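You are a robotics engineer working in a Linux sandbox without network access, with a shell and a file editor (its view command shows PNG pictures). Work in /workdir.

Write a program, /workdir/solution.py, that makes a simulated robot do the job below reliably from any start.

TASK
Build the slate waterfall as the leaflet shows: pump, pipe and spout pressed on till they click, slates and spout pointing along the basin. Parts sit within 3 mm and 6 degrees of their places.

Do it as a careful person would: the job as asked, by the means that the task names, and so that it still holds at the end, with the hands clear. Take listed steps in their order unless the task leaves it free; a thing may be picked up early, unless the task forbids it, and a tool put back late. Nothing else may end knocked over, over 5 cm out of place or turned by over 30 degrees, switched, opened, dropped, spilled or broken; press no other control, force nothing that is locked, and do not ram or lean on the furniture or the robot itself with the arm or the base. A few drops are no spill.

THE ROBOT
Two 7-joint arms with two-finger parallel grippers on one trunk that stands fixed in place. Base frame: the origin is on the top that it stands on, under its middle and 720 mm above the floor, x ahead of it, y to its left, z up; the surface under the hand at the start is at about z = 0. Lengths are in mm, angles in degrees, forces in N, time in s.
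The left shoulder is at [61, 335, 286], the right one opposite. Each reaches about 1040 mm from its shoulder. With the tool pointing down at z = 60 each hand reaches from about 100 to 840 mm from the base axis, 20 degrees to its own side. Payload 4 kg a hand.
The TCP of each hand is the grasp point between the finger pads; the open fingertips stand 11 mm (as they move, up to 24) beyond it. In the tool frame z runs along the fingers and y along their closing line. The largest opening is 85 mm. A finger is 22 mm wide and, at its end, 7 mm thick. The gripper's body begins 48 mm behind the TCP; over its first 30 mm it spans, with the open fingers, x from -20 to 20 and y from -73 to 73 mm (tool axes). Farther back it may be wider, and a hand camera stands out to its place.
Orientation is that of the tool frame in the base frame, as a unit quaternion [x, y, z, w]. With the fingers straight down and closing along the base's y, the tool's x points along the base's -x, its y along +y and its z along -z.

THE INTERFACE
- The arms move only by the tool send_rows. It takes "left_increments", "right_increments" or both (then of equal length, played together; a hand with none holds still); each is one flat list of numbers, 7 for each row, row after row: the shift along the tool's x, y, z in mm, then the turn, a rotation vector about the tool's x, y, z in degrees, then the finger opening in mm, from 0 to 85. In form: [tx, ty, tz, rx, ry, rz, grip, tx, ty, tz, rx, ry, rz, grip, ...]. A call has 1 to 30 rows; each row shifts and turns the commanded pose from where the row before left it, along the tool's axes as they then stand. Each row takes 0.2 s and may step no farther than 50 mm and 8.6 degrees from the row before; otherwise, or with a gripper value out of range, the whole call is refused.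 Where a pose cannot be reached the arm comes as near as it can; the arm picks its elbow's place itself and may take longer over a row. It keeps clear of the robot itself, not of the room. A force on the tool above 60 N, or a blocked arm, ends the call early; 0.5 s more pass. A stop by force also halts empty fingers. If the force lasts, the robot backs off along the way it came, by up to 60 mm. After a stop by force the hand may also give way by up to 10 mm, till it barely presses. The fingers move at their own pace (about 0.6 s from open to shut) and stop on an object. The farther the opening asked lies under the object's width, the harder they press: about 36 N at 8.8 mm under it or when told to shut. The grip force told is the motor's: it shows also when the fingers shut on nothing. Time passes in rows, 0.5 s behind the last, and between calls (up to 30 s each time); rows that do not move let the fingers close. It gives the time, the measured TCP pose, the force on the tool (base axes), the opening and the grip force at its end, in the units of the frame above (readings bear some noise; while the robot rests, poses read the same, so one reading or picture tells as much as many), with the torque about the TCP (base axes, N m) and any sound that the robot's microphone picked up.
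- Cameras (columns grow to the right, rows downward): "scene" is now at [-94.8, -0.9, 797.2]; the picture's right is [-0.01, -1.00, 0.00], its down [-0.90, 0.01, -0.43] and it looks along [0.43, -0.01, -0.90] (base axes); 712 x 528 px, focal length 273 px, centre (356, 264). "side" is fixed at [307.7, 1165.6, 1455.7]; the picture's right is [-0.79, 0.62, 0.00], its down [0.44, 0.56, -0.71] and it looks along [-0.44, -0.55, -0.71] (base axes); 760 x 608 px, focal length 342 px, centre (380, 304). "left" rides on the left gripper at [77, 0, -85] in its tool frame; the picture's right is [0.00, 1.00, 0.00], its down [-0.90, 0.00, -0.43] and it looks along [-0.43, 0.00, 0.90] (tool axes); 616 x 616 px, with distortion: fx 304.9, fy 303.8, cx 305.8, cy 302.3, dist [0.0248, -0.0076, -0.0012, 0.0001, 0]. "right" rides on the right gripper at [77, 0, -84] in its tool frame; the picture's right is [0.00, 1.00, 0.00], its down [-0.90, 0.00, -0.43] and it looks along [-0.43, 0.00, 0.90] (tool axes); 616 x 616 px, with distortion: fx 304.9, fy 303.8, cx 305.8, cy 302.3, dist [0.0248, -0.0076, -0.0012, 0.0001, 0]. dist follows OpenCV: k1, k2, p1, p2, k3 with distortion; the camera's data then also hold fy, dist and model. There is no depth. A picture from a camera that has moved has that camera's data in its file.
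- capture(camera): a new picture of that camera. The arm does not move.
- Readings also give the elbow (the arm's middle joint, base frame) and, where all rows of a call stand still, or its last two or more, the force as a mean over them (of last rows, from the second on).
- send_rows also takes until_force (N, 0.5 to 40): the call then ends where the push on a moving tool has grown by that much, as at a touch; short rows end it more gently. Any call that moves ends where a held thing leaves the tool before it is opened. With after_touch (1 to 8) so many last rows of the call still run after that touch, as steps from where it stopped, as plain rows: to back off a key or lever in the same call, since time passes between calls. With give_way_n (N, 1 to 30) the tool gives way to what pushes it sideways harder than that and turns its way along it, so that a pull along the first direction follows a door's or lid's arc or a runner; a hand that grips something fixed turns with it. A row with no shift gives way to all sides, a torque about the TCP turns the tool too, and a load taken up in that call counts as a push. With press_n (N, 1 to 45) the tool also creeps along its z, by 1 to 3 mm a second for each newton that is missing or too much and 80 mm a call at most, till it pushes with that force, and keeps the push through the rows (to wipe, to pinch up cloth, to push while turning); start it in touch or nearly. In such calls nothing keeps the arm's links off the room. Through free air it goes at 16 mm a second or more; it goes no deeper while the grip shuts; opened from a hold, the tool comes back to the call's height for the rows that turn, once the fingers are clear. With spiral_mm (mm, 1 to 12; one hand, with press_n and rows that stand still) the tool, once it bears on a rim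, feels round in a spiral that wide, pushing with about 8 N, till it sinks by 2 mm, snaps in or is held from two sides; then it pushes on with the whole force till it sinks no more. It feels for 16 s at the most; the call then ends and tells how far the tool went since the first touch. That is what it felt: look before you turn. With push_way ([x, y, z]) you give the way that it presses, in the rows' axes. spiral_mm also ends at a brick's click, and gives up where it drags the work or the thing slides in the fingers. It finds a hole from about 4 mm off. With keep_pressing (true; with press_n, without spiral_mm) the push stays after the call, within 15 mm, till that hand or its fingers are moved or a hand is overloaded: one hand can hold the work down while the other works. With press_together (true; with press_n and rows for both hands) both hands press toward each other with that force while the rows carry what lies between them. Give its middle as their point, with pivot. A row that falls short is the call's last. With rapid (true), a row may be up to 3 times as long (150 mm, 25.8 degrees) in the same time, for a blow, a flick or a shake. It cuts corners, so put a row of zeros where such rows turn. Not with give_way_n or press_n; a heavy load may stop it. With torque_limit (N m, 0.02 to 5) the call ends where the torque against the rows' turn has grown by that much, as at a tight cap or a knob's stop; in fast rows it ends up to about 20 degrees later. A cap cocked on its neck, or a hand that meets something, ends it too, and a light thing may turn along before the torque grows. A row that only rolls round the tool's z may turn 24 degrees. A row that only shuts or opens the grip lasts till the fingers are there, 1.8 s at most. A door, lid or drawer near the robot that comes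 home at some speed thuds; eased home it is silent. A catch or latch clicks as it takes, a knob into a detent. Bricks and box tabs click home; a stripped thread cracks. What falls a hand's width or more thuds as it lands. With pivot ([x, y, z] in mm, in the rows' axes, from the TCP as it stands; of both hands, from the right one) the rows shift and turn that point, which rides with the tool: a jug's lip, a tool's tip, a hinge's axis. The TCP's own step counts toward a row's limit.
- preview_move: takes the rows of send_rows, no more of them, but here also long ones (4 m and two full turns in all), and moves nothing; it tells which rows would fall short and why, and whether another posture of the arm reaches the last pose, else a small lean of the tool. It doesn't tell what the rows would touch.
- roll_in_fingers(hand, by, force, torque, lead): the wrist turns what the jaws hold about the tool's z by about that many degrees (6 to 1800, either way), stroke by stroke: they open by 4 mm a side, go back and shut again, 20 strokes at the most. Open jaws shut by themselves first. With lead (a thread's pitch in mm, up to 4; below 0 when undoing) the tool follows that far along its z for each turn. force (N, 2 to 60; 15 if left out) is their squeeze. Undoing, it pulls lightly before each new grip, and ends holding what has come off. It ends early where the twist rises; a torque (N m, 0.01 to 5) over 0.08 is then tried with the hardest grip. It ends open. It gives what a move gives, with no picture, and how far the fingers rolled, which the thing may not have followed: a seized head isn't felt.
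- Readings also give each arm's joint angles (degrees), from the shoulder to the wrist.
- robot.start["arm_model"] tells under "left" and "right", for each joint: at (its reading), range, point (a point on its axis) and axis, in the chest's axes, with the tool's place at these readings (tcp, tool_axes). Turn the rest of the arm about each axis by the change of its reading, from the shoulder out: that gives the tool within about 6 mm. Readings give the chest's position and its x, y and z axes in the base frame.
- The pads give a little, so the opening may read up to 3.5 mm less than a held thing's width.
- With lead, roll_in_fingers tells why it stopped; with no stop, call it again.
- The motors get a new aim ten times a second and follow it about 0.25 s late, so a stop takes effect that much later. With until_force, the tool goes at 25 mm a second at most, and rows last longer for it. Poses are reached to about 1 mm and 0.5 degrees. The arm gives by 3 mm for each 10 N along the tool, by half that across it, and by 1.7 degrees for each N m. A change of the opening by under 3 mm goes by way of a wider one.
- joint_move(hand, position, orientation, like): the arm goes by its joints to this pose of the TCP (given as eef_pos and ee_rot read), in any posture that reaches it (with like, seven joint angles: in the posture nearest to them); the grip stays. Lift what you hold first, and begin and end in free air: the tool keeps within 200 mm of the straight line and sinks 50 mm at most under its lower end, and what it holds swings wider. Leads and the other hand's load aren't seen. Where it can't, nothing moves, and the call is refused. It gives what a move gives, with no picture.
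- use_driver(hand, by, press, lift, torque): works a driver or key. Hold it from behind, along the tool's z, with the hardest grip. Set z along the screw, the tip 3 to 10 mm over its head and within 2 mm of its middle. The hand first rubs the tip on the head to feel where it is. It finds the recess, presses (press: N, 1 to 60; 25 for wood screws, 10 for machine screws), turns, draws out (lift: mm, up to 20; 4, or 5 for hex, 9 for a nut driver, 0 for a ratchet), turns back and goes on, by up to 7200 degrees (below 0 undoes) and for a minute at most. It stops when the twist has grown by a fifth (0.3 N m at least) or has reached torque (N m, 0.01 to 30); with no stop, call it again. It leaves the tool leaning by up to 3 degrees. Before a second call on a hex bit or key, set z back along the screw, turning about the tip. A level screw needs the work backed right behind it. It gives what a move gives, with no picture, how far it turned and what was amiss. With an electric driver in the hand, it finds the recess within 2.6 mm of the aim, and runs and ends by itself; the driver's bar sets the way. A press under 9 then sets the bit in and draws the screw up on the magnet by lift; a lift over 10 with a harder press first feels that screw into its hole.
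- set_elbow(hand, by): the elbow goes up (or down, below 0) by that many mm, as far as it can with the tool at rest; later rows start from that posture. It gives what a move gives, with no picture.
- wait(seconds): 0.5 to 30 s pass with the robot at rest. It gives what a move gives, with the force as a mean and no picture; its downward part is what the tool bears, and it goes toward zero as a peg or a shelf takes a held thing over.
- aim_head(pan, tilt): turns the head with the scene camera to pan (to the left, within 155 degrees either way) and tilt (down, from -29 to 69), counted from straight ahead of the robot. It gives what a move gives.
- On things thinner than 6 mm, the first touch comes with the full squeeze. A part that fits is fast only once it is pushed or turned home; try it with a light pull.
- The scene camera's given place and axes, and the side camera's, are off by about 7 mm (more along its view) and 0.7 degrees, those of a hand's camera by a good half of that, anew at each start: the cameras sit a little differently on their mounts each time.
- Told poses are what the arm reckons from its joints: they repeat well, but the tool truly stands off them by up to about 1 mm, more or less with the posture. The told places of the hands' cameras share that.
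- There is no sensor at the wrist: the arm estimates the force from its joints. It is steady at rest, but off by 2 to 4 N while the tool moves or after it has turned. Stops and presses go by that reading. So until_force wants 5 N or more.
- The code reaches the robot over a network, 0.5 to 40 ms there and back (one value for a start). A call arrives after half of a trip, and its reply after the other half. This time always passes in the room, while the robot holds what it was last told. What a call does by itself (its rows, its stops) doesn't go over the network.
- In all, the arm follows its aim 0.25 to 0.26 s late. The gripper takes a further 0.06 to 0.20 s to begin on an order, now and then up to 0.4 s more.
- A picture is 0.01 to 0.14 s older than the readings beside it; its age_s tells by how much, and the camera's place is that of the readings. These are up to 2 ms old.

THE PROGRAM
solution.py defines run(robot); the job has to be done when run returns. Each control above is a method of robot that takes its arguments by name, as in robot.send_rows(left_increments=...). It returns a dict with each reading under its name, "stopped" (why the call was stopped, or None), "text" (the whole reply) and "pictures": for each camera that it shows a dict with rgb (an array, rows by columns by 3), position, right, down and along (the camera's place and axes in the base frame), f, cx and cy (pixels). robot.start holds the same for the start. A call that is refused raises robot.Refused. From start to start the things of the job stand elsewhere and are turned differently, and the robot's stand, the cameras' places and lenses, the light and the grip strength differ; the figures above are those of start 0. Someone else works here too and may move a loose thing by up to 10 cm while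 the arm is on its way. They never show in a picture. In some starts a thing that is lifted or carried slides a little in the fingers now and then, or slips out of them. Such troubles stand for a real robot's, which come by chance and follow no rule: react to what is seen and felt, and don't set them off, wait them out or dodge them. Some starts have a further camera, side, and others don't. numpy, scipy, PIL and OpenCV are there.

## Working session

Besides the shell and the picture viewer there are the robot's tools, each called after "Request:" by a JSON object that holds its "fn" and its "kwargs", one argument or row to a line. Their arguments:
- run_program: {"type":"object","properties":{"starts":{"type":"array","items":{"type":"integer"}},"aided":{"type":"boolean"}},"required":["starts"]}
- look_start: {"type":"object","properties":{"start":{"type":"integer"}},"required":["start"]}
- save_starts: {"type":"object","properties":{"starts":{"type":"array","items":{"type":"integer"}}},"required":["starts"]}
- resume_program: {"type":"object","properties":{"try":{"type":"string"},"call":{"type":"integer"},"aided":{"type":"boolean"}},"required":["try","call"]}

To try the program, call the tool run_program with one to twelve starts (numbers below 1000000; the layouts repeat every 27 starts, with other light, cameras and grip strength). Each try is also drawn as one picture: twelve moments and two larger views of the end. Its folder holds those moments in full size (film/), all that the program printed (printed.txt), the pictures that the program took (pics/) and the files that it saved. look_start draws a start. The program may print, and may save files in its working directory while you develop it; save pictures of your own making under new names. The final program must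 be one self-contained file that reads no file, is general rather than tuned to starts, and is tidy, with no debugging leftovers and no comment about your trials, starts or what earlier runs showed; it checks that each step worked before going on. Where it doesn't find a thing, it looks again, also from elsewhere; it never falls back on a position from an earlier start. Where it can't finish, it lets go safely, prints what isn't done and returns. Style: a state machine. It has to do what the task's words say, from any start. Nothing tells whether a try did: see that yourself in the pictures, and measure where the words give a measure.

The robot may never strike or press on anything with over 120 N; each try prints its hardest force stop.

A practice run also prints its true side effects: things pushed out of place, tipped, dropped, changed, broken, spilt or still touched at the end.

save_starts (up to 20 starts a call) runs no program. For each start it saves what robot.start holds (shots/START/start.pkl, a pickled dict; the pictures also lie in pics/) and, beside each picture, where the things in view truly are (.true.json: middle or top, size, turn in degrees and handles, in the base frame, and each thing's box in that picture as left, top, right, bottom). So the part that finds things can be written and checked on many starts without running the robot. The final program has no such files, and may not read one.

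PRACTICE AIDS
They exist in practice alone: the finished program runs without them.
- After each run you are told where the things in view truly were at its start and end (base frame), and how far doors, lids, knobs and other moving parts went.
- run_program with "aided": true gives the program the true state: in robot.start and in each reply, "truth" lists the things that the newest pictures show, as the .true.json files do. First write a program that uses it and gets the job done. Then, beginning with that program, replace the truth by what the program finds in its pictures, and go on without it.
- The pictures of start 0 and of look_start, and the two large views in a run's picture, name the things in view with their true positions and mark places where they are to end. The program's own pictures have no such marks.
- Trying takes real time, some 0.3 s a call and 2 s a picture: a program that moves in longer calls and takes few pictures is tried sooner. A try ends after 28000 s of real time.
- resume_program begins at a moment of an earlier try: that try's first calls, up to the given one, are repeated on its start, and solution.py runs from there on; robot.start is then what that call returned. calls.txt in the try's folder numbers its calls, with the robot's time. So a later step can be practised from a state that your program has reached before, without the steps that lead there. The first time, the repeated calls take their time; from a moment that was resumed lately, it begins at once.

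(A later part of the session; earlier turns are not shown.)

```bash
cd /workdir && cat src/40_kin.py src/50_arm.py src/60_plan.py
```

```text
# ---------------------------------------------------------------- kinematics and clearance

class Chain:
    """The kinematics of one arm; every method works on many postures at once."""

    def __init__(self, model, chest):
        self.at = np.array(model["at"], float)
        self.low, self.high = np.array(model["range"], float).T + [[3.0], [-3.0]]
        self.points = carry(chest, model["point"])
        self.axes = unit(np.array(model["axis"]) @ chest[:3, :3].T)
        self.cross = np.array([np.cross(np.eye(3), axis) for axis in self.axes])
        self.tool = shift(*carry(chest, model["tcp"]))
        axes = chest[:3, :3] @ np.array(model["tool_axes"]).T
        self.tool[:3, :3] = Rotation.from_matrix(axes).as_matrix()
        self.shoulder = self.points[1]

    def forward(self, joints):
        """Tool poses, joint points and joint axes."""
        angles = np.radians(np.atleast_2d(joints) - self.at)
        count = len(angles)
        rotation, offset = np.tile(np.eye(3), (count, 1, 1)), np.zeros((count, 3))
        points, axes = np.empty((count, 7, 3)), np.empty((count, 7, 3))
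        for i, cross in enumerate(self.cross):
            points[:, i] = rotation @ self.points[i] + offset
            axes[:, i] = rotation @ self.axes[i]
            angle = angles[:, i, None, None]
            rotation = rotation @ (np.eye(3) + np.sin(angle) * cross + (1 - np.cos(angle)) * (cross @ cross))
            offset = points[:, i] - rotation @ self.points[i]
        tools = np.tile(np.eye(4), (count, 1, 1))
        tools[:, :3, :3], tools[:, :3, 3] = rotation, offset
        return tools @ self.tool, points, axes

    def solve(self, targets, seeds, elbow_turn=None, rounds=30):
        """Joint angles for the target poses, and which of them were reached."""
        targets, joints = np.asarray(targets), np.array(seeds, float)
        lever = 300.0
        for round_ in range(rounds + 1):
            tools, points, axes = self.forward(joints)
            miss = Rotation.from_matrix(targets[:, :3, :3] @ tools[:, :3, :3].transpose(0, 2, 1)).as_rotvec()
            error = np.c_[(targets[:, :3, 3] - tools[:, :3, 3]) / lever, miss]
            size = length(error)
            if round_ == rounds or (elbow_turn is None and size.max() < 1e-4):
                return joints, size < 2e-3
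            columns = np.concatenate([np.cross(axes, tools[:, None, :3, 3] - points) / lever, axes], axis=2)
            pull = np.zeros_like(joints)
            if elbow_turn is not None:
                pull[:, 2] = np.radians(np.clip(elbow_turn - joints[:, 2], -15, 15)) * (round_ < rounds - 5)
            error = error * np.minimum(1, 0.6 / np.maximum(size, 1e-9))[:, None]
            error -= np.einsum("njk,nj->nk", columns, pull)
            damping = (1e-4 + 0.03 * np.minimum(size, 1))[:, None, None] * np.eye(6)
            step = columns @ np.linalg.solve(columns.transpose(0, 2, 1) @ columns + damping, error[..., None])
            joints = np.clip(joints + np.degrees(step[..., 0] + pull), self.low, self.high)

    def postures(self, targets, elbow_turn=0.0, bend=60.0):
        """Elbow-up postures for the target poses, and which of them were reached."""
        targets = np.asarray(targets)
        seeds = np.tile([0.0, 25.0, elbow_turn, 100.0, 0.0, bend, 0.0], (len(targets), 1))
        wrist = targets[:, :3, 3] - targets[:, :3, 2] * length(self.points[5] - self.tool[:3, 3]) - self.shoulder
        seeds[:, 0] = np.degrees(np.arctan2(wrist[:, 1], wrist[:, 0])) * np.sign(self.axes[0, 2])
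        tools, _, axes = self.forward(seeds)
        rest = Rotation.from_matrix(targets[:, :3, :3] @ tools[:, :3, :3].transpose(0, 2, 1)).as_quat()
        seeds[:, 6] = wrap(2 * np.degrees(np.arctan2(np.sum(rest[:, :3] * axes[:, 6], axis=1), rest[:, 3])))
        return self.solve(targets, np.clip(seeds, self.low, self.high), elbow_turn)


class Boxes:
    """Obstacles, each a pose with its lowest and highest corner."""

    def __init__(self, boxes):
        self.into = np.array([inverse(pose @ shift(*(np.add(low, high) / 2))) for pose, low, high in boxes])
        self.half = np.array([np.subtract(high, low) / 2 for _, low, high in boxes])

    def clearance(self, centres, radii):
        """For each set of balls (sets x balls x 3), the least distance to any box."""
        flat = centres.reshape(-1, 3).astype(np.float32)
        nearest = np.full(len(flat), np.inf, np.float32)
        for into, half in zip(self.into.astype(np.float32), self.half.astype(np.float32)):
            x, y, z = np.abs(into[:3, :3] @ flat.T + into[:3, 3:]) - half[:, None]
            outside = np.sqrt(np.maximum(x, 0) ** 2 + np.maximum(y, 0) ** 2 + np.maximum(z, 0) ** 2)
            np.minimum(nearest, outside + np.minimum(np.maximum(np.maximum(x, y), z), 0), out=nearest)
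        return (nearest.reshape(centres.shape[:-1]) - radii).min(axis=-1)


def fingertip(opening):
    """How far the fingertips stand beyond the grasp point."""
    return float(np.sqrt(57.15 ** 2 - (opening / 2 - 5.3) ** 2) - 32.4)


def hand_balls(opening):
    """Balls (x, y, z, radius) that fill the gripper and its camera, in the tool frame."""
    tip, inner = fingertip(opening), opening / 2
    finger = (grid((-9, -4.5, 0, 4.5, 9), (inner + 1.5, inner + 6), (tip - 1.5,), 1.5)
              + grid((-7.3, 0, 7.3), (inner + 3.7,), tip - np.arange(6, 36, 7), 3.7)
              + grid((-3.5, 3.5), (inner + 9,), tip - np.arange(12, 40, 8), 4.5))
    for y, z in np.linspace((inner + 12, tip - 47), (16, -80), 4):
        finger += grid((-11, 0, 11), (y,), (z,), 8.5)
    for y, z in np.linspace((inner + 24, tip - 52), (56 + opening / 10, -63 - 0.29 * opening), 4):
        finger += grid((-6, 6), (y,), (z,), 8.5)
    finger = np.array(finger + grid((0,), (40,), (-82,), 14))
    body = (grid((-8, 8), (-10, 10), (-59, -76), 12) + grid((-22, 22), (-18, 18), (-97,), 15)
            + grid((0,), (0,), (-118, -140), 40) + grid((-45,), (-8, 8), (-96, -112), 16)
            + grid((53,), (0,), (-110,), 17) + grid((81,), (-8, 8), (-99,), 19) + grid((58,), (-26, 0, 26), (-155,), 27))
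    return np.vstack([finger, finger * [1, -1, 1, 1], body])


def hand_solids(opening):
    """The corners of the convex pieces of the gripper that its own camera sees, in the tool frame."""
    tip, inner = fingertip(opening), opening / 2
    knuckle = block(-19, 19, inner + 3, inner + 33, tip - 58, tip - 42)
    finger = [block(-11, 11, inner, inner + 8, tip - 38, tip), block(-8, 8, inner + 2, inner + 14, tip - 45, tip - 6),
              np.vstack([knuckle, block(-14, 14, inner + 2, inner + 20, tip - 45, tip - 37), block(-20, 20, 6, 75, -85, -75)])]
    return finger + [piece * [1, -1, 1] for piece in finger] + [np.vstack([oblong(-15, 15, -22, 22, -48), oblong(-32, 32, -35, 35, -84)])]


def placed_balls(poses, balls):
    poses = np.asarray(poses)
    return balls[:, :3] @ poses[:, :3, :3].transpose(0, 2, 1) + poses[:, None, :3, 3], balls[:, 3]


def arm_balls(points, axes):
    """Centres and radii of balls that fill the links between the given joints."""
    centres, radii = [], []
    for a, b, shares, radius in ((1, 3, np.linspace(0.2, 0.88, 6), 54), (3, 5, np.linspace(0.17, 0.85, 5), 52),
                                 (5, 6, np.linspace(0.25, 1, 4), 42)):
        centres += [points[:, a] + share * (points[:, b] - points[:, a]) for share in shares]
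        radii += [radius] * len(shares)
    for joint, offset, radius in ((3, 30, 56), (5, 20, 45)):
        centres += [points[:, joint] + side * offset * axes[:, joint] for side in (-1, 1)]
        radii += [radius] * 2
    return np.stack(centres, axis=1), np.array(radii, float)


def beam(start, end, radius):
    """A box around the line from start to end."""
    span = end - start
    return shift(*start) @ swing(Z_AXIS, span + 1e-6), (-radius,) * 3, (radius, radius, length(span) + radius)


# ---------------------------------------------------------------- moving an arm

class Setback(Exception):
    """A step did not work out; the state machine takes stock and tries again."""


class Arm:
    """One arm: its readings, straight moves, planned moves and pictures."""

    def __init__(self, name, robot, readings):
        self.name, self.robot, self.readings = name, robot, readings
        chest = shift(*readings["chest position"])
        chest[:3, :3] = np.array(readings["chest axes"]).T
        self.chain = Chain(readings["arm_model"][name], chest)
        self.mount = Mount()
        self.opening = 85.0
        self.load = None            # the part in the fingers
        self.load_pose = None       # and its pose in the tool frame

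    def reading(self, key):
        return np.array(self.readings[f"{self.name}_{key}"], float)

    @property
    def pose(self):
        pose = shift(*self.reading("eef_pos"))
        pose[:3, :3] = Rotation.from_quat(self.reading("ee_rot")).as_matrix()
        return pose

    @property
    def joints(self):
        return self.reading("joint angles")

    @property
    def width(self):
        return float(self.reading("width"))

    def balls(self):
        """Balls that fill the hand and what it holds."""
        if self.load is None:
            return hand_balls(self.opening)
        load = self.load.balls()
        return np.vstack([hand_balls(self.width), np.c_[carry(self.load_pose, load[:, :3]), load[:, 3]]])

    def body(self):
        """The arm as an obstacle for the other one."""
        tools, points, _ = self.chain.forward(self.joints)
        links = [beam(points[0, a], points[0, b], 60) for a, b in ((1, 3), (3, 5), (5, 6))]
        return links + [(tools[0], (-60, -80, -180), (105, 80, 25))]

    def play(self, rows, **options):
        for first in range(0, len(rows), 30):
            flat = [float(value) for row in rows[first:first + 30] for value in (*row, self.opening)]
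            reply = self.robot.send_rows(**{f"{self.name}_increments": flat}, **options)
            self.readings.update(reply)
            if reply["stopped"]:
                break
        return reply

    def slide(self, target, pace=25.0, **options):
        """Moves in a straight line, by `pace` mm a row at the most."""
        start = self.pose
        distance, angle = gap(start, target)
        count = int(max(distance / pace, angle / 6)) + 1
        poses = [between(start, target, i / count) for i in range(count + 1)]
        steps = [inverse(a) @ b for a, b in zip(poses, poses[1:])]
        return self.play([(*step[:3, 3], *turn_vector(step)) for step in steps], **options)

    def settle_at(self, target, pace=25.0):
        """Moves to the target through free air and takes out what the arm falls short by."""
        for _ in range(3):
            reply = self.slide(target, pace)
            distance, angle = gap(self.pose, target)
            if reply["stopped"] or (distance < 0.35 and angle < 0.25):
                break
        return reply

    def set_fingers(self, opening):
        self.opening = float(np.clip(opening, 0, 85))
        return self.play([np.zeros(6)])

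    def swing_to(self, joints):
        tool = self.chain.forward(joints)[0][0]
        reply = self.robot.joint_move(hand=self.name, position=tool[:3, 3].tolist(), like=joints.tolist(),
                                      orientation=Rotation.from_matrix(tool[:3, :3]).as_quat().tolist())
        self.readings.update(reply)
        return reply


class Space:
    """What one arm has to keep clear of, and the postures and routes that do so."""

    def __init__(self, arm, boxes):
        self.arm, self.chain = arm, arm.chain
        foot = beam(self.chain.shoulder * [1, 1, 0], self.chain.shoulder, 52)
        self.for_links, self.for_hand = Boxes(boxes), Boxes(boxes + [foot])

    def hand_room(self, tools, balls):
        return self.for_hand.clearance(*placed_balls(tools, balls))

    def link_room(self, joints, balls):
        """Clearance of the links from the surroundings, and of the hand from its own upper arm."""
        tools, points, axes = self.chain.forward(joints)
        centres, radii = placed_balls(tools, balls)
        shoulder, upper = points[:, None, 1], points[:, None, 3] - points[:, None, 1]
        share = np.clip(np.sum((centres - shoulder) * upper, axis=2) / np.sum(upper * upper, axis=2), 0, 1)
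        own = (length(centres - shoulder - share[..., None] * upper) - radii - 75).min(axis=1)
        return np.minimum(self.for_links.clearance(*arm_balls(points, axes)), own)

    def room(self, joints, balls):
        return np.minimum(self.hand_room(self.chain.forward(joints)[0], balls), self.link_room(joints, balls))

    def reach(self, tracks, balls):
        """For each track of tool poses: the posture to begin it in, and the strain of following it."""
        tracks = np.asarray(tracks)
        first, strain = np.zeros((len(tracks), 7)), np.full(len(tracks), np.inf)
        for elbow_turn, bend in ((0, 60), (0, -40), (35, 60), (-35, 60)):
            open_ = np.flatnonzero(np.isinf(strain))
            if not len(open_):
                break
            joints, good = self.chain.postures(tracks[open_, 0], elbow_turn, bend)
            first[open_], worst = joints, np.zeros(len(open_))
            for k in range(tracks.shape[1]):
                before = joints
                joints, reached = self.chain.solve(tracks[open_, k], before, rounds=10)
                room = self.link_room(joints, balls)
                slack = np.minimum(joints - self.chain.low, self.chain.high - joints).min(axis=1)
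                good &= reached & (room > 4) & (np.abs(joints - before).max(axis=1) < 40) & (joints[:, 3] > 14)
                worst = np.maximum(worst, np.clip(1 - slack / 8, 0, 1) + np.clip(1 - room / 20, 0, 1)
                                   + np.clip(2 - joints[:, 3] / 20, 0, 2) + np.clip(1 - np.abs(joints[:, 5]) / 15, 0, 1))
            strain[open_[good]] = worst[good] + abs(elbow_turn) / 70
        return first, strain

    def route(self, goal, margin=14.0):
        """The postures to pass through on the way to the goal, or None."""
        start, balls = self.arm.joints, self.arm.balls()
        end_room = np.minimum(self.room([start, goal], balls) - 1.5, margin)
        end_points = self.chain.forward([start, goal])[0][:, :3, 3]

        def clear(joints):
            tools = self.chain.forward(joints)[0]
            needed = (end_room + 0.15 * length(tools[:, None, :3, 3] - end_points)).min(axis=1)
            return self.room(joints, balls) >= np.minimum(needed, margin), tools[:, :3, 3]

        def passable(a, b):
            travel = np.abs(b - a) @ [12, 12, 9, 9, 5, 6, 2]
            free, points = clear(np.linspace(a, b, int(travel / 25) + 3))
            stray = length(points - np.linspace(points[0], points[-1], len(points))).max()
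            return free.all() and stray < 150 and points[:, 2].min() > points[[0, -1], 2].min() - 35

        if passable(start, goal):
            return [goal]
        nodes = self.waypoints(start, goal)
        nodes = np.vstack([start, goal, nodes[clear(nodes)[0]]])
        points = self.chain.forward(nodes)[0][:, :3, 3]
        costs = np.abs(nodes[:, None] - nodes).max(axis=2) + length(points[:, None] - points) / 8 + 25
        passed = set()
        for _ in range(500):
            previous = dijkstra(costs, indices=1, return_predecessors=True)[1]
            if previous[0] < 0:
                break
            path = [0]
            while path[-1] != 1:
                path.append(previous[path[-1]])
            for a, b in zip(path, path[1:]):
                if (a, b) not in passed and not passable(nodes[a], nodes[b]):
                    costs[a, b] = costs[b, a] = np.inf
                    break
                passed.add((a, b))
            else:
                return list(nodes[path[1:]])
        return None

    def waypoints(self, start, goal):
        """Postures above the ends and along the way between them, some drawn in toward the robot."""
        seeds, targets = [], []
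        for share in (0, 0.25, 0.5, 0.75, 1):
            joints = start + share * (goal - start)
            tool = self.chain.forward(joints)[0][0]
            sideways = [(0, 0), (70, 0), (-70, 0), (0, 70), (0, -70), (-150, 0)]
            for rise, (x, y) in itertools.product((-40, 0, 35, 75, 120, 170), sideways):
                seeds.append(joints)
                targets.append(shift(x, y, rise) @ tool)
        return self.chain.solve(targets, seeds, rounds=12)[0]


# ---------------------------------------------------------------- choosing a grip

@dataclass(eq=False)
class Transfer:
    """One way to take a part from where it lies to a goal."""
    arm: Arm
    grip: Grip
    twin: np.ndarray            # the turn of the part's frame that the grip refers to
    opening: float
    back_off: float
    pick_joints: np.ndarray
    goal: np.ndarray
    goal_joints: np.ndarray
    cost: float


LIFT = 45.0                     # how far a part is raised straight up before it is carried
HOVER = 14.0                    # how far over its entry a part is held before it is lowered
RELEASE = 9.0                   # how much wider than a part the fingers open to let it go


def tightness(room):
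    """The cost of a clearance: nothing when ample, infinite when there is none."""
    return np.where(room > 0.7, 3 * np.clip(1 - room / 6, 0, 1) ** 2 + np.clip(0.5 - room / 24, 0, 1), np.inf)


def back_off(part, grip):
    """How far the tool has to draw back along its axis till the fingertips are clear of the part."""
    corners = np.vstack([block(*np.ravel(box, "F")) for box in part.boxes])
    nearest = carry(inverse(grip.tool), corners)[:, 2].min()
    return float(np.clip(fingertip(grip.width) - nearest + 14, 40, 85))


def cheapest_tracks(space, tracks, costs, balls):
    """For each grip (first axis), the cheapest of its tracks (second axis): index, posture and cost."""
    joints, costs = np.zeros((*costs.shape, 7)), costs.copy()
    open_ = np.isfinite(costs)
    if open_.any():
        joints[open_], strain = space.reach(tracks[open_], balls)
        costs[open_] += strain + (joints[open_][:, 6] / 200) ** 2
    best, rows = costs.argmin(axis=1), np.arange(len(costs))
    return best, joints[rows, best], costs[rows, best]


def pick_options(space, part, pose, choices):
    """For each grip: the best twin and opening to take the part with, the posture before it and the cost."""
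    tracks, costs, openings = [], [], []
    for grip in choices:
        tools = pose @ np.array(part.twins) @ grip.tool
        away = back_off(part, grip)
        track = np.stack([tools @ shift(z=-away), tools @ shift(z=-away / 2), tools, shift(z=LIFT) @ tools], axis=1)
        cost = [tightness(space.hand_room(track.reshape(-1, 4, 4), hand_balls(grip.width + spare)).reshape(-1, 4).min(axis=1))
                + extra for spare, extra in ((18, 0), (8, 0.7))]
        tracks.append(track)
        costs.append(np.min(cost, axis=0) + 3 * (1 + tools[:, 2, 2]) ** 2)
        openings.append(grip.width + np.where(cost[0] <= cost[1], 18, 8))
    best, joints, costs = cheapest_tracks(space, np.array(tracks), np.array(costs), hand_balls(60))
    return best, np.array(openings)[np.arange(len(best)), best], joints, costs


def place_options(space, part, goals, height, choices):
    """For each grip: the best of the goals to lower the part onto from that height, the posture and the cost."""
    tracks, costs = [], []
    for grip in choices:
        tools = np.array(goals) @ grip.tool
        track = np.stack([shift(z=height * share) @ tools for share in (1, 0.66, 0.33, 0)]
                         + [tools @ shift(z=-back_off(part, grip))], axis=1)
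        room = space.hand_room(track.reshape(-1, 4, 4), hand_balls(grip.width + RELEASE))
        tracks.append(track)
        costs.append(tightness(room.reshape(-1, 5).min(axis=1)))
    return cheapest_tracks(space, np.array(tracks), np.array(costs), hand_balls(60))


def transfers(space, part, goals, height, choices):
    """The ways in which one arm can bring the part to one of the goals."""
    twins, openings, pick_joints, pick_costs = pick_options(space, part, part.pose, choices)
    usable = np.flatnonzero(np.isfinite(pick_costs))
    if not len(usable):
        return []
    options = zip(usable, *place_options(space, part, goals, height, [choices[i] for i in usable]))
    return [Transfer(space.arm, choices[i], part.twins[twins[i]], openings[i], back_off(part, choices[i]), pick_joints[i],
                     goals[goal], joints, choices[i].cost + pick_costs[i] + cost)
            for i, goal, joints, cost in options if np.isfinite(cost)]
```

```bash
cd /workdir && cat dev/common.py dev/truthpose.py dev/exp3.py dev/fake.py dev/g1.py dev/mont.py
```

```text
import sys,glob,json,pickle,types,os,time
import numpy as np, cv2
def load_src(upto='99'):
    m=types.ModuleType('sol'); sys.modules['sol']=m
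    for f in sorted(glob.glob('/workdir/src/*.py')):
        if os.path.basename(f)[:2]<=upto: exec(compile(open(f).read(),f,'exec'),m.__dict__)
    return m
def picture(path):
    p=json.load(open(path[:-4]+'.json')); p['rgb']=cv2.imread(path)[...,::-1].copy(); return p
def save(path,rgb): cv2.imwrite(path,np.ascontiguousarray(rgb[...,::-1]))
def tile(ims,cols):
    h=max(i.shape[0] for i in ims); w=max(i.shape[1] for i in ims)
    W=np.zeros((h*((len(ims)+cols-1)//cols),w*cols,3),np.uint8)
    for k,i in enumerate(ims): W[k//cols*h:k//cols*h+i.shape[0],k%cols*w:k%cols*w+i.shape[1]]=i
    return W
def ortho(S,v,T,x0,x1,y0,y1,s=4,gamma=1.0,step=10):
    xs,ys=np.meshgrid(np.arange(x0,x1,1/s),np.arange(y1,y0,-1/s))
    px=v.project(S.carry(T,np.stack([xs,ys,0*xs],-1))).astype(np.float32)
    im=cv2.remap(v.rgb,px[...,0],px[...,1],cv2.INTER_CUBIC)
    im=(255*(im/255)**gamma).astype(np.uint8)
    for x in range(int(np.ceil(x0/step))*step,int(x1),step):
        for y in range(int(np.ceil(y0/step))*step,int(y1),step):
            cv2.circle(im,(int((x-x0)*s),int((y1-y)*s)),1,(255,0,0) if x and y else (0,255,255),-1)
        cv2.putText(im,str(x),(int((x-x0)*s)-8,10),0,0.33,(255,0,255),1)
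    for y in range(int(np.ceil(y0/step))*step,int(y1),step): cv2.putText(im,str(y),(0,int((y1-y)*s)+3),0,0.33,(255,0,255),1)
    return im
def overlay(S,v,items,zoom=3,size=130,others=(),centre=None,gamma=0.7):
    sh,pose=items[0]
    c=v.project(S.carry(pose,sh.middle)) if centre is None else np.array(centre,float)
    A=np.array([[zoom,0,size*zoom/2-zoom*c[0]],[0,zoom,size*zoom/2-zoom*c[1]]])
    rgb=(255*(v.rgb/255)**gamma).astype(np.uint8); rgb[v.blocked>0,2]=160
    im=cv2.warpAffine(rgb,A,(int(size*zoom),)*2,flags=cv2.INTER_CUBIC)
    for sh,pose in items:
        m=S.match_edges(sh,pose,v,2,[o for o in others if o[0] is not sh])
        if m is None: continue
        for p,t in zip(v.pixels(m.local),m.trust(2.5)/np.maximum(m.weight,1e-9)):
            cv2.circle(im,tuple(((A[:,:2]@p+A[:,2])*8).astype(int)),7,(0,255,0) if t>0.5 else (255,0,0),-1,cv2.LINE_AA,3)
    return im
CAM={'left':(77,0,-85),'right':(77,0,-84)}
def handview(S,f,mount,width=85):
    v=S.View(picture(f),mount)
    C=S.shift(77,0,-84.5); C[:3,:3]=np.array([[0,1,0],[-0.9026,0,-0.4305],[-0.4305,0,0.9026]]).T
    v.tool=v.told@S.inverse(C)
    for c in S.hand_solids(width): v.cover(S.carry(v.tool,c))
    return v
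TRUE_NAMES={'pump':'water pump','filter block':'filter block','pipe':'riser pipe','grate':'basin grate','long slate':'long slate','medium slate':'medium slate','short slate':'short slate','spout':'brass spout','first fern':'potted button fern','second fern':'potted button fern','basin':'waterfall basin'}
TRUE_MID={'pump':(0,0,20.3),'filter block':(0,0,0),'pipe':(0,0,64.7),'grate':(0,0,11.7),'long slate':(43.0,0.4,10),'medium slate':(27.5,0,11),'short slate':(11.5,0.3,11),'spout':(14,0,14),'first fern':(0,0,46),'second fern':(0,0,46),'basin':(0,0,28)}
def true_thing(truth,name):
    c=[t for t in truth if t['name']==TRUE_NAMES[name]]
    if not c: return None
    return c[-1] if name=='second fern' else c[0]
def true_pose(truth,name):
    t=true_thing(truth,name)
    return None if t is None else shift(*t['centre'])@turn(Z_AXIS,t['yaw'])@shift(*-np.array(TRUE_MID[name]))
import time
def run(robot):
    rd=dict(robot.start); arms={h:Arm(h,robot,rd) for h in HANDS}
    kit=make_kit(); basin=make_basin()
    for p in kit+[basin]: p.pose=true_pose(rd['truth'],p.name)
    board=basin.pose@shift(85,0,0)
    def space(arm,skip=None):
        other=[a for a in arms.values() if a is not arm][0]
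        B=[(board,*b) for b in FURNITURE]+[(board@LEAFLET_ZONE[0],*LEAFLET_ZONE[1:]),(np.eye(4),(-110,-55,0),(55,55,900))]+other.body()
        for p in kit+[basin]:
            if p is not skip and p is not arm.load: B+=p.obstacles()
        return Space(arm,B)
    def say(tag,arm,r):
        extra=[l for l in r['text'].split('\n') if not l.startswith(('left','right','chest','head','time'))]
        print(' ',tag,r['time'],arm.pose[:3,3],'F',arm.reading('force'),'w',arm.width,arm.reading('finger_force'),r['stopped'],extra)
    def go(arm,q):
        path=space(arm).route(q)
        for j in path:
            r=arm.swing_to(j)
            if r['stopped']: say('swing',arm,r)
    def goto(arm,T):
        q,c=space(arm).reach([[T]],arm.balls()); assert np.isfinite(c[0]); go(arm,q[0])
    def park(arm): goto(arm,shift(280,330 if arm.name=='left' else -330,230)@turn(Z_AXIS,180)@TOOL_DOWN)
    def tell(arm,p):
        r=robot.capture(camera=arm.name); t=true_thing(r['truth'],p.name); b=true_thing(r['truth'],'basin'); print('   truth',t and (t['centre'],t['yaw'],t['tilt'],t['foot_top_z']),b and b['centre'])
    for a in arms.values(): a.slide(shift(*(a.pose[:3,3]*[0,0,-1]+[-40,0,250]))@a.pose)
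    for a in arms.values(): park(a)
    last=None
    for p in kit:
        arm=arms['left' if kit.index(p)<4 else 'right']
        if last and last is not arm: park(last)
        last=arm; t=time.process_time()
        T=transfers(space(arm,p),p,[basin.pose@p.seat@s for s in p.twins],p.entry+HOVER,[g for g in p.grips if g.fits])
        if not T: print(p.name,'no plan'); continue
        T=min(T,key=lambda t:t.cost); print(p.name,'cost',T.cost,'grip',T.grip.tool[:3,2].round(2),T.opening,'cpu',time.process_time()-t)
        arm.set_fingers(T.opening); go(arm,T.pick_joints); tell(arm,p)
        G=p.pose@T.twin@T.grip.tool
        say('down',arm,arm.settle_at(G,15))
        say('grip',arm,arm.set_fingers(0)); tell(arm,p)
        arm.load,arm.load_pose=p,inverse(T.grip.tool)
        say('lift',arm,arm.slide(shift(z=LIFT)@arm.pose,10))
        go(arm,T.goal_joints)
        S=T.goal@T.grip.tool
        say('hover',arm,arm.settle_at(shift(z=p.entry+5)@S)); tell(arm,p)
        say('lower',arm,arm.slide(shift(z=-8)@S,4,until_force=6)); print('   left',(arm.pose[:3,3]-S[:3,3]).round(1)); tell(arm,p)
        if p.clicks or arm.pose[2,3]-S[2,3]>5:
            way=(-arm.pose[2,:3]).tolist()
            say('press',arm,arm.play([np.zeros(6)]*5,press_n=25 if p.clicks else 8,spiral_mm=4,push_way=way)); print('   left',(arm.pose[:3,3]-S[:3,3]).round(1)); tell(arm,p)
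        say('open',arm,arm.set_fingers(T.grip.width+RELEASE)); arm.load=None; p.pose=T.goal
        say('back',arm,arm.slide(arm.pose@shift(z=-T.back_off),15)); tell(arm,p)
    park(last)
import pickle,json,numpy as np,sys
sys.path.insert(0,'/workdir')
import solution as S
from scipy.spatial.transform import Rotation
class F:
    class Refused(Exception): pass
    def __init__(s,n):
        s.start=pickle.load(open(f'/workdir/shots/{n}/start.pkl','rb')); s.start['truth']=json.load(open(f'/workdir/shots/{n}/pics/000_scene.true.json'))['things']
        s.r=dict(s.start); s.r['text']=''; s.a={h:S.Arm(h,None,s.r) for h in S.HANDS}
    def set(s,h,q):
        T=s.a[h].chain.forward(q)[0][0]; s.r[h+'_joint angles']=q; s.r[h+'_eef_pos']=T[:3,3].round(1); s.r[h+'_ee_rot']=Rotation.from_matrix(T[:3,:3]).as_quat(); return dict(s.r)
    def joint_move(s,hand,position,orientation,like): print('   jm',np.round(position),np.round(like)); return s.set(hand,np.array(like))
    def capture(s,camera): return dict(s.r)
    def send_rows(s,**k):
        h='left' if 'left_increments' in k else 'right'; T=s.a[h].pose; q=s.a[h].joints
        for row in np.reshape(k[h+'_increments'],(-1,7)):
            T=T@S.twist(row); q=s.a[h].chain.solve([T],[q])[0][0]; s.r[h+'_width']=max(row[6],30)
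        return s.set(h,q)
S.run(F(int(sys.argv[1])))
from common import *
S=load_src('40'); from sol import *
exec(open('truthpose.py').read())
M={h:Mount() for h in HANDS}
for h,x in pickle.load(open('mount1.pkl','rb')).items(): M[h].error=twist(x)
def V(r,n): 
    f=glob.glob(f'/workdir/runs/00{r}_start1/pics/{n:03d}_*.png')[0]; return handview(S,f,M['left' if 'left' in f else 'right'])
truth=json.load(open('/workdir/shots/1/pics/000_scene.true.json'))['things']
for h,v in (('left',V(4,12)),('right',V(4,58))):
    px=v.project(np.random.default_rng(0).uniform([220,-120,10],[480,20,10],(500,3))); px=px[v.shows(px)].astype(int); M[h].white=np.median(v.log_colours()[px[:,1],px[:,0]],0)
kit={p.name:p for p in make_kit()+[make_basin()]}
VW={'basin':[(4,12),(4,14),(4,17),(5,6),(5,9),(5,12),(5,15)],'grate':[(4,32),(4,34),(5,17),(5,20),(5,23),(5,25)],'pump':[(5,30),(5,34),(4,39),(5,9)],'filter block':[(5,36),(5,17),(4,39),(5,9)],'pipe':[(5,28),(4,39),(5,25),(5,17)],
'long slate':[(4,58),(4,60),(5,56),(5,58)],'medium slate':[(5,74),(5,76),(5,79),(5,81)],'short slate':[(5,84),(5,86),(5,90),(4,89)],'spout':[(5,61),(5,63),(5,67),(4,62),(5,56)],'first fern':[(5,69),(5,72),(5,56),(5,79)]}
VW={k:[V(*a) for a in L] for k,L in VW.items()}
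POSE={}
def show(T): return T[:3,3].round(2),turn_vector(swing(Z_AXIS,T[:3,2]))[:2].round(2),round(heading(T[:3,0]),2)
for k,views in VW.items():
    t=time.time(); T=true_pose(truth,k)
    if k=='medium slate': T=T@about((27,0,11),turn([0.26,1,0],9))
    f=fit_edges(kit[k].shape,T,views); POSE[k]=f.pose
    if __name__=='__main__': print(k,show(f.pose),'true',T[:3,3].round(1),round(f.score,2),round(f.extent),round(time.time()-t,2))
if __name__=='__main__':
    ims=[overlay(S,v,[(kit[k].shape,POSE[k])],*((0.95,400) if k in('basin','grate') else (1.52,250) if k in ('long slate','pipe') else (2.375,160))) for k in VW for v in VW[k][:2]]
    save('/tmp/a.png',tile(ims,5))
import sys
from PIL import Image, ImageDraw
# usage: mont.py out cols scale rot crop(l,t,r,b|-) files...
out,cols,sc,rot,crop=sys.argv[1:6]; fs=sys.argv[6:]; cols=int(cols); sc=float(sc)
ims=[]
for f in fs:
    im=Image.open(f).convert('RGB')
    if crop!='-': im=im.crop(tuple(map(int,crop.split(','))))
    if int(rot): im=im.rotate(int(rot),expand=True)
    im=im.resize((int(im.size[0]*sc),int(im.size[1]*sc)),Image.LANCZOS)
    ImageDraw.Draw(im).text((3,3),f.split('/')[-1][:-4],fill=(255,255,0))
    ims.append(im)
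w=max(i.size[0] for i in ims);h=max(i.size[1] for i in ims)
W=Image.new('RGB',(w*cols,h*((len(ims)+cols-1)//cols)))
for k,im in enumerate(ims): W.paste(im,(k%cols*w,k//cols*h))
W.save(out); print(W.size)
```

```bash
cd /workdir && cat runs/006_start19/printed.txt | cut -c1-260 | head -150; ls runs/006_start19/pics | head -80; ls runs/004_start1/pics runs/005_start1/pics | grep png | wc -l
```

```text
pump cost 1.3544024521956346 grip [ 0.  0. -1.] 52 cpu 0.330297681
   truth ([165.0, -32.0, 20.0], 100.0, 0, [0.0, 41.0]) [347.0, 110.0, 38.0]
  down 27.0 [165.2 -32.5  35.5] F [1.6 0.3 4.9] w 52.4 0.1 None []
  grip 28.6 [164.9 -31.8  35. ] F [ 0.7 -0.1  4. ] w 34.0 36.9 None []
   truth ([166.0, -33.0, 20.0], 100.0, 0, [0.0, 41.0]) [347.0, 110.0, 38.0]
  lift 30.2 [164.7 -32.4  80. ] F [-0.2 -1.   2.6] w 34.0 36.0 None []
  hover 36.7 [364.7 164.6  62.5] F [ 1.1 -1.7  2.6] w 34.0 37.3 None []
   truth ([365.0, 164.0, 48.0], 90.0, 0, [27.0, 68.0]) [347.0, 110.0, 38.0]
  lower 38.2 [365.3 165.6  53.1] F [-0.8 -2.4 -2.6] w 34.0 36.4 stopped in row 5 (left hand): the force on the tool changed by as much as was asked; the commanded pose now lies on the row's line, as far along as the tool got ['heard: snap', "stopped in row 5 (
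   left [0.3 0.6 3.6]
   truth ([365.0, 165.0, 38.0], 90.0, 0, [18.0, 59.0]) [347.0, 110.0, 38.0]
  press 46.6 [364.2 169.2  52.9] F [ 0.5  0.5 -0.1] w 34.0 36.2 stopped in row 5 (left hand): it sank and bears again, or is held from two sides; the commanded pose is now the measured one ['the left tool went since the first touch: [-1.0, 3.5, -0.1]', 'stoppe
   left [-0.8  4.2  3.4]
   truth ([364.0, 168.0, 38.0], 91.0, 0, [18.0, 59.0]) [347.0, 113.0, 38.0]
  open 47.6 [364.1 169.3  52.8] F [0.5 0.9 0. ] w 43.2 0.1 None []
  back 48.7 [363.6 169.5  94.6] F [-1.3  0.5  0.3] w 43.2 0.2 None []
   truth ([364.0, 168.0, 38.0], 91.0, 0, [18.0, 59.0]) [347.0, 113.0, 38.0]
filter block cost 3.505479991828703 grip [ 0.34  0.   -0.94] 44 cpu 0.23869758799999996
   truth ([225.0, 332.0, 27.0], -170.0, 0, [10.0, 44.0]) [347.0, 113.0, 38.0]
  down 57.4 [229.2 333.   47.3] F [1.  0.6 3. ] w 44.0 0.0 None []
  grip 59.0 [229.  332.8  48.4] F [1.3 0.9 3.2] w 35.9 36.5 None []
   truth ([225.0, 332.0, 27.0], -170.0, 0, [10.0, 44.0]) [347.0, 113.0, 38.0]
  lift 60.6 [229.1 332.4  92.5] F [-2.5  0.3  0.3] w 35.9 36.2 None []
  hover 67.5 [365.2 117.1  65.1] F [0.7 1.8 4.1] w 35.9 36.4 None []
   truth ([365.0, 121.0, 43.0], 90.0, 0, [26.0, 60.0]) [347.0, 113.0, 38.0]
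  lower 68.7 [365.  117.3  65. ] F [ 0.8 -1.1  0.2] w 35.9 35.9 stopped in row 3 (left hand): the force on the tool changed by as much as was asked; the commanded pose now lies on the row's line, as far along as the tool got ["stopped in row 3 (left hand): the
   left [ 0.  -0.1 13.5]
   truth ([365.0, 121.0, 43.0], 90.0, 1, [26.0, 60.0]) [347.0, 113.0, 38.0]
  press 75.2 [364.  120.3  57. ] F [-1.3  2.7  0.3] w 35.9 35.6 stopped in row 5 (left hand): it sank and bears again, or is held from two sides; the commanded pose is now the measured one ['the left tool went since the first touch: [-1.1, 2.8, -7.8]', 'stoppe
   left [-1.   2.9  5.5]
   truth ([364.0, 125.0, 35.0], 90.0, 0, [18.0, 52.0]) [347.0, 113.0, 38.0]
  open 76.4 [364.  120.3  56.9] F [-1.2  1.6 -1.3] w 44.8 0.0 None []
  back 77.5 [363.7 106.3  94.3] F [ 1.   1.5 -1.4] w 44.8 0.0 None []
   truth ([364.0, 125.0, 35.0], 90.0, 0, [18.0, 52.0]) [347.0, 113.0, 38.0]
pipe cost 0.17098661970777737 grip [ 0.17  0.   -0.98] 32 cpu 1.8134008930000003
   truth ([272.0, 415.0, 75.0], -90.0, 0, [10.0, 139.0]) [347.0, 113.0, 38.0]
  down 87.7 [273.3 416.  117.9] F [ 0.  -1.7 -0.1] w 31.6 0.2 None []
  grip 88.8 [273.3 415.7 117.8] F [ 0.  -2.4 -0.1] w 13.2 36.3 None []
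   truth ([272.0, 415.0, 75.0], -94.0, 0, [10.0, 139.0]) [347.0, 113.0, 38.0]
  lift 90.3 [273.5 415.5 163.5] F [-2.1  0.3 -1.9] w 13.2 36.9 None []
  hover 97.2 [365.4 163.  166.7] F [-1.4  0.8 -1. ] w 13.2 36.9 None []
   truth ([365.0, 165.0, 123.0], 160.0, 0, [59.0, 188.0]) [347.0, 113.0, 38.0]
  lower 98.2 [365.3 163.2 166.7] F [0.  0.4 1.6] w 13.2 36.6 stopped in row 2 (left hand): the force on the tool changed by as much as was asked; the commanded pose now lies on the row's line, as far along as the tool got ["stopped in row 2 (left hand): the fo
   left [ 0.3 -0.5 18.1]
   truth ([365.0, 165.0, 123.0], 160.0, 0, [59.0, 188.0]) [347.0, 113.0, 38.0]
  press 112.1 [364.8 166.2 153.1] F [-1.9 -0.5  1.6] w 12.7 36.5 stopped in row 5 (left hand): it sank and bears again, or is held from two sides; the commanded pose is now the measured one ['the left tool went since the first touch: [-0.4, 3.1, -13.4]', 'hear
   left [-0.2  2.5  4.5]
   truth ([364.0, 168.0, 111.0], 157.0, 0, [46.0, 175.0]) [347.0, 113.0, 38.0]
  open 113.0 [364.8 166.2 153. ] F [-1.4 -0.7  1.1] w 23.2 0.1 None []
  back 114.5 [365.2 155.2 213.4] F [-2.2  1.2  1. ] w 23.2 0.0 None []
   truth ([364.0, 168.0, 111.0], 157.0, 0, [46.0, 175.0]) [347.0, 113.0, 38.0]
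grate cost 0.8955609004765883 grip [ 0.  0. -1.] 52 cpu 0.14608950399999987
   truth ([402.0, 345.0, 22.0], -90.0, 0, [10.0, 33.0]) [347.0, 113.0, 38.0]
  down 126.8 [420.  347.5  41.3] F [-1.5 -2.3  0.3] w 52.1 0.0 None []
  grip 128.4 [420.2 346.7  41.3] F [-1.  -2.2  2.2] w 34.0 36.5 None []
   truth ([402.0, 344.0, 22.0], -90.0, 0, [10.0, 33.0]) [347.0, 113.0, 38.0]
  lift 129.9 [419.5 347.4  87.1] F [ 0.8 -0.4 -1.7] w 34.0 36.6 None []
  hover 136.9 [365.5 111.8 206. ] F [-1.5  5.6 -0.2] w 34.0 37.4 None []
   truth ([347.0, 110.0, 178.0], -90.0, 1, [164.0, 192.0]) [348.0, 111.0, 38.0]
  lower 139.2 [365.2 111.6 180.4] F [ 0.6  3.2 -3.4] w 34.0 37.5 stopped in row 9 (left hand): the force on the tool changed by as much as was asked; the commanded pose now lies on the row's line, as far along as the tool got ["stopped in row 9 (left hand): th
   left [ 0.2 -0.4 87.9]
   truth ([347.0, 109.0, 153.0], -90.0, 1, [138.0, 167.0]) [348.0, 111.0, 38.0]
  press 151.7 [365.3 110.6 101.9] F [1.7 4.7 2.3] w 34.0 36.2 None []
   left [ 0.3 -1.4  9.4]
   truth ([347.0, 108.0, 74.0], -90.0, 2, [60.0, 88.0]) [347.0, 109.0, 38.0]
  open 153.5 [365.4 110.6 101.8] F [ 0.4 -1.6 -0.7] w 43.2 0.0 None []
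  back 154.6 [364.2 109.2 140.8] F [ 0.7 -0.2 -1.5] w 43.2 0.0 None []
   truth ([348.0, 109.0, 70.0], -90.0, 0, [58.0, 81.0]) [347.0, 109.0, 38.0]
long slate cost 3.3822076813677038 grip [ 0.17  0.   -0.98] 73.4 cpu 0.2611437900000002
   truth ([263.0, -205.0, 20.0], -90.0, 0, [10.0, 30.0]) [347.0, 109.0, 38.0]
  down 168.8 [ 262.5 -201.8   34.9] F [ 0.2 -1.5  1.3] w 74.5 0.1 None []
  grip 170.4 [ 262.8 -202.1   35. ] F [-1.2 -2.5  0.7] w 55.9 36.9 None []
   truth ([263.0, -205.0, 20.0], -90.0, 0, [10.0, 30.0]) [347.0, 109.0, 38.0]
  lift 172.0 [ 262.2 -202.1   80.3] F [-1.1  0.1 -2.2] w 55.9 36.9 None []
  hover 179.1 [364.8 125.7 200.3] F [-0.7  0.9 -1. ] w 55.9 36.5 None []
   truth ([365.0, 123.0, 185.0], -90.0, 0, [175.0, 196.0]) [347.0, 109.0, 38.0]
  lower 180.2 [364.8 125.6 199.6] F [-0.2 -1.1 -3.4] w 55.6 37.0 stopped in row 3 (right hand): the force on the tool changed by as much as was asked; the commanded pose now lies on the row's line, as far along as the tool got ["stopped in row 3 (right hand): 
   left [-0.2  0.3 90.6]
   truth ([365.0, 123.0, 184.0], -90.0, 2, [172.0, 197.0]) [347.0, 109.0, 38.0]
  press 188.9 [357.6 133.8 198.6] F [-1.9 -1.9  3.8] w 55.6 36.7 None ['the right tool went since the first touch: [-7.6, 7.9, -0.7]']
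   left [-7.4  8.5 89.6]
   truth ([358.0, 131.0, 183.0], -90.0, 4, [169.0, 198.0]) [347.0, 109.0, 38.0]
  open 190.3 [357.6 133.8 198.9] F [-1.1 -1.8  0.3] w 64.0 0.1 None []
  back 191.4 [357.  138.9 233.8] F [ 0.8 -1.6 -1.8] w 64.0 0.0 None []
   truth ([292.0, 140.0, 75.0], -64.0, 177, [62.0, 88.0]) [347.0, 110.0, 38.0]
medium slate cost 0.5640687488358681 grip [ 0.  0. -1.] 66.3 cpu 0.13531814099999995
   truth ([347.0, -188.0, 21.0], -90.0, 0, [10.0, 32.0]) [347.0, 110.0, 38.0]
  down 199.4 [ 347.2 -186.    37.7] F [-1.8 -0.3 -0.3] w 66.4 0.1 None []
  grip 200.9 [ 347.5 -185.9   37.9] F [-1.2  0.1 -0.3] w 50.0 36.2 None []
   truth ([347.0, -188.0, 21.0], -90.0, 0, [10.0, 32.0]) [347.0, 110.0, 38.0]
  lift 202.4 [ 347.8 -186.2   84.2] F [-1.  -1.1 -2.5] w 50.0 37.0 None []
  hover 209.2 [365.3 139.3 204. ] F [-2.2 -0.9 -1.3] w 50.0 36.6 None []
   truth ([365.0, 138.0, 187.0], -90.0, 0, [176.0, 198.0]) [347.0, 110.0, 38.0]
  lower 213.7 [365.5 138.9 123.5] F [-0.1  0.  -2.6] w 50.0 36.7 None []
   left [ 0.5 -0.3 -9.1]
   truth ([366.0, 137.0, 106.0], -90.0, 1, [95.0, 118.0]) [347.0, 110.0, 38.0]
  open 214.8 [365.6 139.  123.6] F [-0.3 -0.1 -0.6] w 57.2 0.0 None []
  back 215.9 [365.5 139.4 163.1] F [-0.2  0.5 -1.4] w 57.2 0.0 None []
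   truth ([365.0, 137.0, 92.0], -92.0, 0, [81.0, 103.0]) [347.0, 110.0, 38.0]
short slate cost 0.7421868794522191 grip [-0.17  0.   -0.98] 61.1 cpu 0.08786789699999886
   truth ([449.0, -98.0, 21.0], 121.0, 0, [10.0, 32.0]) [347.0, 110.0, 38.0]
  down 228.1 [449.7 -97.1  37.8] F [-0.8 -0.7 -1.6] w 61.3 0.1 None []
  grip 229.7 [449.7 -97.6  38.9] F [-0.2 -0.9 -1.3] w 44.0 36.5 None []
   truth ([449.0, -97.0, 21.0], 121.0, 0, [10.0, 32.0]) [347.0, 110.0, 38.0]
  lift 231.2 [449.6 -97.4  83.7] F [-0.1  0.3 -4. ] w 44.0 35.9 None []
  hover 241.7 [364.8 153.9 204.2] F [ 0.2  0.5 -3.2] w 43.5 37.0 None []
   truth ([365.0, 152.0, 179.0], -91.0, 2, [166.0, 191.0]) [347.0, 110.0, 38.0]
  lower 245.2 [365.  153.4 148. ] F [0.3 3.  1.1] w 43.5 37.1 None []
   left [ 0.  -0.4 -7.2]
   truth ([365.0, 152.0, 122.0], -91.0, 2, [110.0, 135.0]) [347.0, 110.0, 38.0]
  open 246.3 [365.2 153.1 147.8] F [ 0.4  0.9 -0.3] w 52.1 0.1 None []
  back 247.4 [364.9 146.4 187.5] F [-0.6 -0.1  0.6] w 52.1 0.2 None []
   truth ([365.0, 152.0, 114.0], -92.0, 0, [103.0, 125.0]) [347.0, 110.0, 38.0]
spout cost 1.4176237401624814 grip [-0.17  0.   -0.98] 40 cpu 0.5208324760000007
   truth ([459.0, 50.0, 24.0], 157.0, 0, [10.0, 38.0]) [347.0, 110.0, 38.0]
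  down 259.1 [469.2  45.7  40.4] F [-1.  -0.4  0.4] w 40.0 0.0 None []
  grip 260.2 [469.2  45.7  40.4] F [-1.5 -0.5  0.6] w 22.4 36.8 None []
   truth ([459.0, 50.0, 24.0], 157.0, 0, [10.0, 38.0]) [347.0, 110.0, 38.0]
  lift 261.8 [469.8  46.3  85.8] F [ 1.6  1.2 -1.3] w 22.4 36.7 None []
  hover 272.2 [365.1 162.8 205.3] F [1.3 0.3 0.1] w 22.4 37.1 None []
   truth ([365.0, 151.0, 189.0], -90.0, 0, [175.0, 203.0]) [347.0, 110.0, 38.0]
  lower 273.9 [365.6 162.5 193.7] F [-0.5 -0.3 -0.6] w 22.4 36.6 stopped in row 6 (right hand): the force on the tool changed by as much as was asked; the commanded pose now lies on the row's line, as far along as the tool got ['heard: snap', "stopped in row 6
   left [0.6 0.  5.5]
   truth ([366.0, 151.0, 177.0], -90.0, 0, [163.0, 191.0]) [347.0, 110.0, 38.0]
  press 281.2 [365.7 159.9 193.3] F [-0.6 -0.5  0.1] w 22.4 36.7 stopped in row 5 (right hand): it sank and bears again, or is held from two sides; the commanded pose is now the measured one ['the right tool went since the first touch: [0.2, -2.7, -0.3]', 'hea
   left [ 0.7 -2.6  5.1]
   truth ([366.0, 149.0, 177.0], -90.0, 0, [163.0, 191.0]) [347.0, 109.0, 38.0]
  open 282.1 [365.7 159.9 193.2] F [-0.1 -0.6 -0.4] w 31.3 0.0 None []
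  back 283.2 [365.5 151.4 232.3] F [ 0.8 -0.4 -0.9] w 31.3 0.0 None []
   truth ([365.0, 150.0, 177.0], -90.0, 0, [163.0, 191.0]) [347.0, 109.0, 38.0]
first fern cost 2.810980012254028 grip [ 0.34  0.   -0.94] 57 cpu 0.8273397780000007
   truth ([222.0, -384.0, 56.0], -126.0, 0, [10.0, 102.0]) [347.0, 109.0, 38.0]
  down 294.1 [ 227.4 -385.2   57.4] F [ 0.6 -2.2 -0.6] w 57.2 0.0 None []
  grip 295.9 [ 227.3 -385.3   57.6] F [ 0.4 -2.2  0. ] w 38.3 36.7 None []
   truth ([222.0, -383.0, 56.0], -125.0, 0, [10.0, 102.0]) [347.0, 109.0, 38.0]
  lift 297.4 [ 227.2 -385.6  102.9] F [ 0.3 -1.9 -1.2] w 38.3 35.9 None []
  hover 306.1 [301.3 170.4 119.3] F [ 7.5 -1.7 36.3] w 38.1 35.8 None []
   truth ([310.0, 170.0, 130.0], 79.0, 4, [83.0, 177.0]) [347.0, 109.0, 38.0]
  lower 307.6 [299.7 171.1 110.6] F [-1.  -0.3  1.2] w 37.5 34.5 stopped in row 5 (right hand): the force on the tool changed by as much as was asked; the commanded pose now lies on the row's line, as far along as the tool got ["stopped in row 5 (right hand): 
   left [-1.8  3.1 18.6]
   truth ([309.0, 171.0, 130.0], 79.0, 4, [83.0, 178.0]) [347.0, 109.0, 38.0]
  press 324.7 [300.8 170.  110.3] F [ 1.6 -2.5  8.6] w 37.5 34.3 None ['the right tool went since the first touch: [0.6, -0.7, 0.0]']
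   left [-0.7  2.  18.3]
   truth ([310.0, 170.0, 130.0], 79.0, 4, [83.0, 178.0]) [347.0, 109.0, 38.0]
  open 326.3 [300.8 169.7 110.4] F [0.5 0.9 0.9] w 48.3 0.1 None []
  back 328.0 [269.6 171.6 184.5] F [-0.1 -1.   0.6] w 48.3 0.1 None []
   truth ([310.0, 169.0, 130.0], 79.0, 3, [83.0, 178.0]) [347.0, 109.0, 38.0]
second fern cost 0.4544594136698987 grip [ 0.  0. -1.] 57 cpu 0.8802694100000004
   truth ([367.0, -350.0, 56.0], -90.0, 0, [10.0, 102.0]) [347.0, 109.0, 38.0]
  down 338.0 [ 367.2 -349.7   58.2] F [-2.5  0.7 -0.7] w 57.5 0.0 None []
000_left.json
000_left.png
000_right.json
000_right.png
000_scene.json
000_scene.png
000_side.json
000_side.png
010_left.json
010_left.png
015_left.json
015_left.png
024_left.json
024_left.png
026_left.json
026_left.png
029_left.json
029_left.png
032_left.json
032_left.png
037_left.json
037_left.png
043_left.json
043_left.png
051_left.json
051_left.png
053_left.json
053_left.png
056_left.json
056_left.png
059_left.json
059_left.png
064_left.json
064_left.png
070_left.json
070_left.png
078_left.json
078_left.png
081_left.json
081_left.png
084_left.json
084_left.png
087_left.json
087_left.png
092_left.json
092_left.png
098_left.json
098_left.png
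106_left.json
106_left.png
108_left.json
108_left.png
111_left.json
111_left.png
114_left.json
114_left.png
120_right.json
120_right.png
125_right.json
125_right.png
133_right.json
133_right.png
135_right.json
135_right.png
138_right.json
138_right.png
141_right.json
141_right.png
144_right.json
144_right.png
150_right.json
150_right.png
157_right.json
157_right.png
160_right.json
160_right.png
163_right.json
163_right.png
168_right.json
168_right.png
76
```

```bash
cd /workdir && ls runs/006_start19/pics/*.png | tail -32 | xargs -n1 basename | tr '\n' ' '; cd runs/006_start19/pics && python3 /workdir/dev/mont.py /tmp/a.png 4 0.75 0 58,0,558,480 024_left.png 051_left.png 078_left.png 106_left.png 133_right.png 157_right.png $(ls *.png | tail -32 | sed -n '16p;22p')
```

```text
125_right.png 133_right.png 135_right.png 138_right.png 141_right.png 144_right.png 150_right.png 157_right.png 160_right.png 163_right.png 168_right.png 173_right.png 180_right.png 182_right.png 185_right.png 190_right.png 195_right.png 204_right.png 206_right.png 208_right.png 211_right.png 216_right.png 221_right.png 229_right.png 231_right.png 234_right.png 237_right.png 241_right.png 246_right.png 253_right.png 255_right.png 258_right.png (1500, 720)
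```

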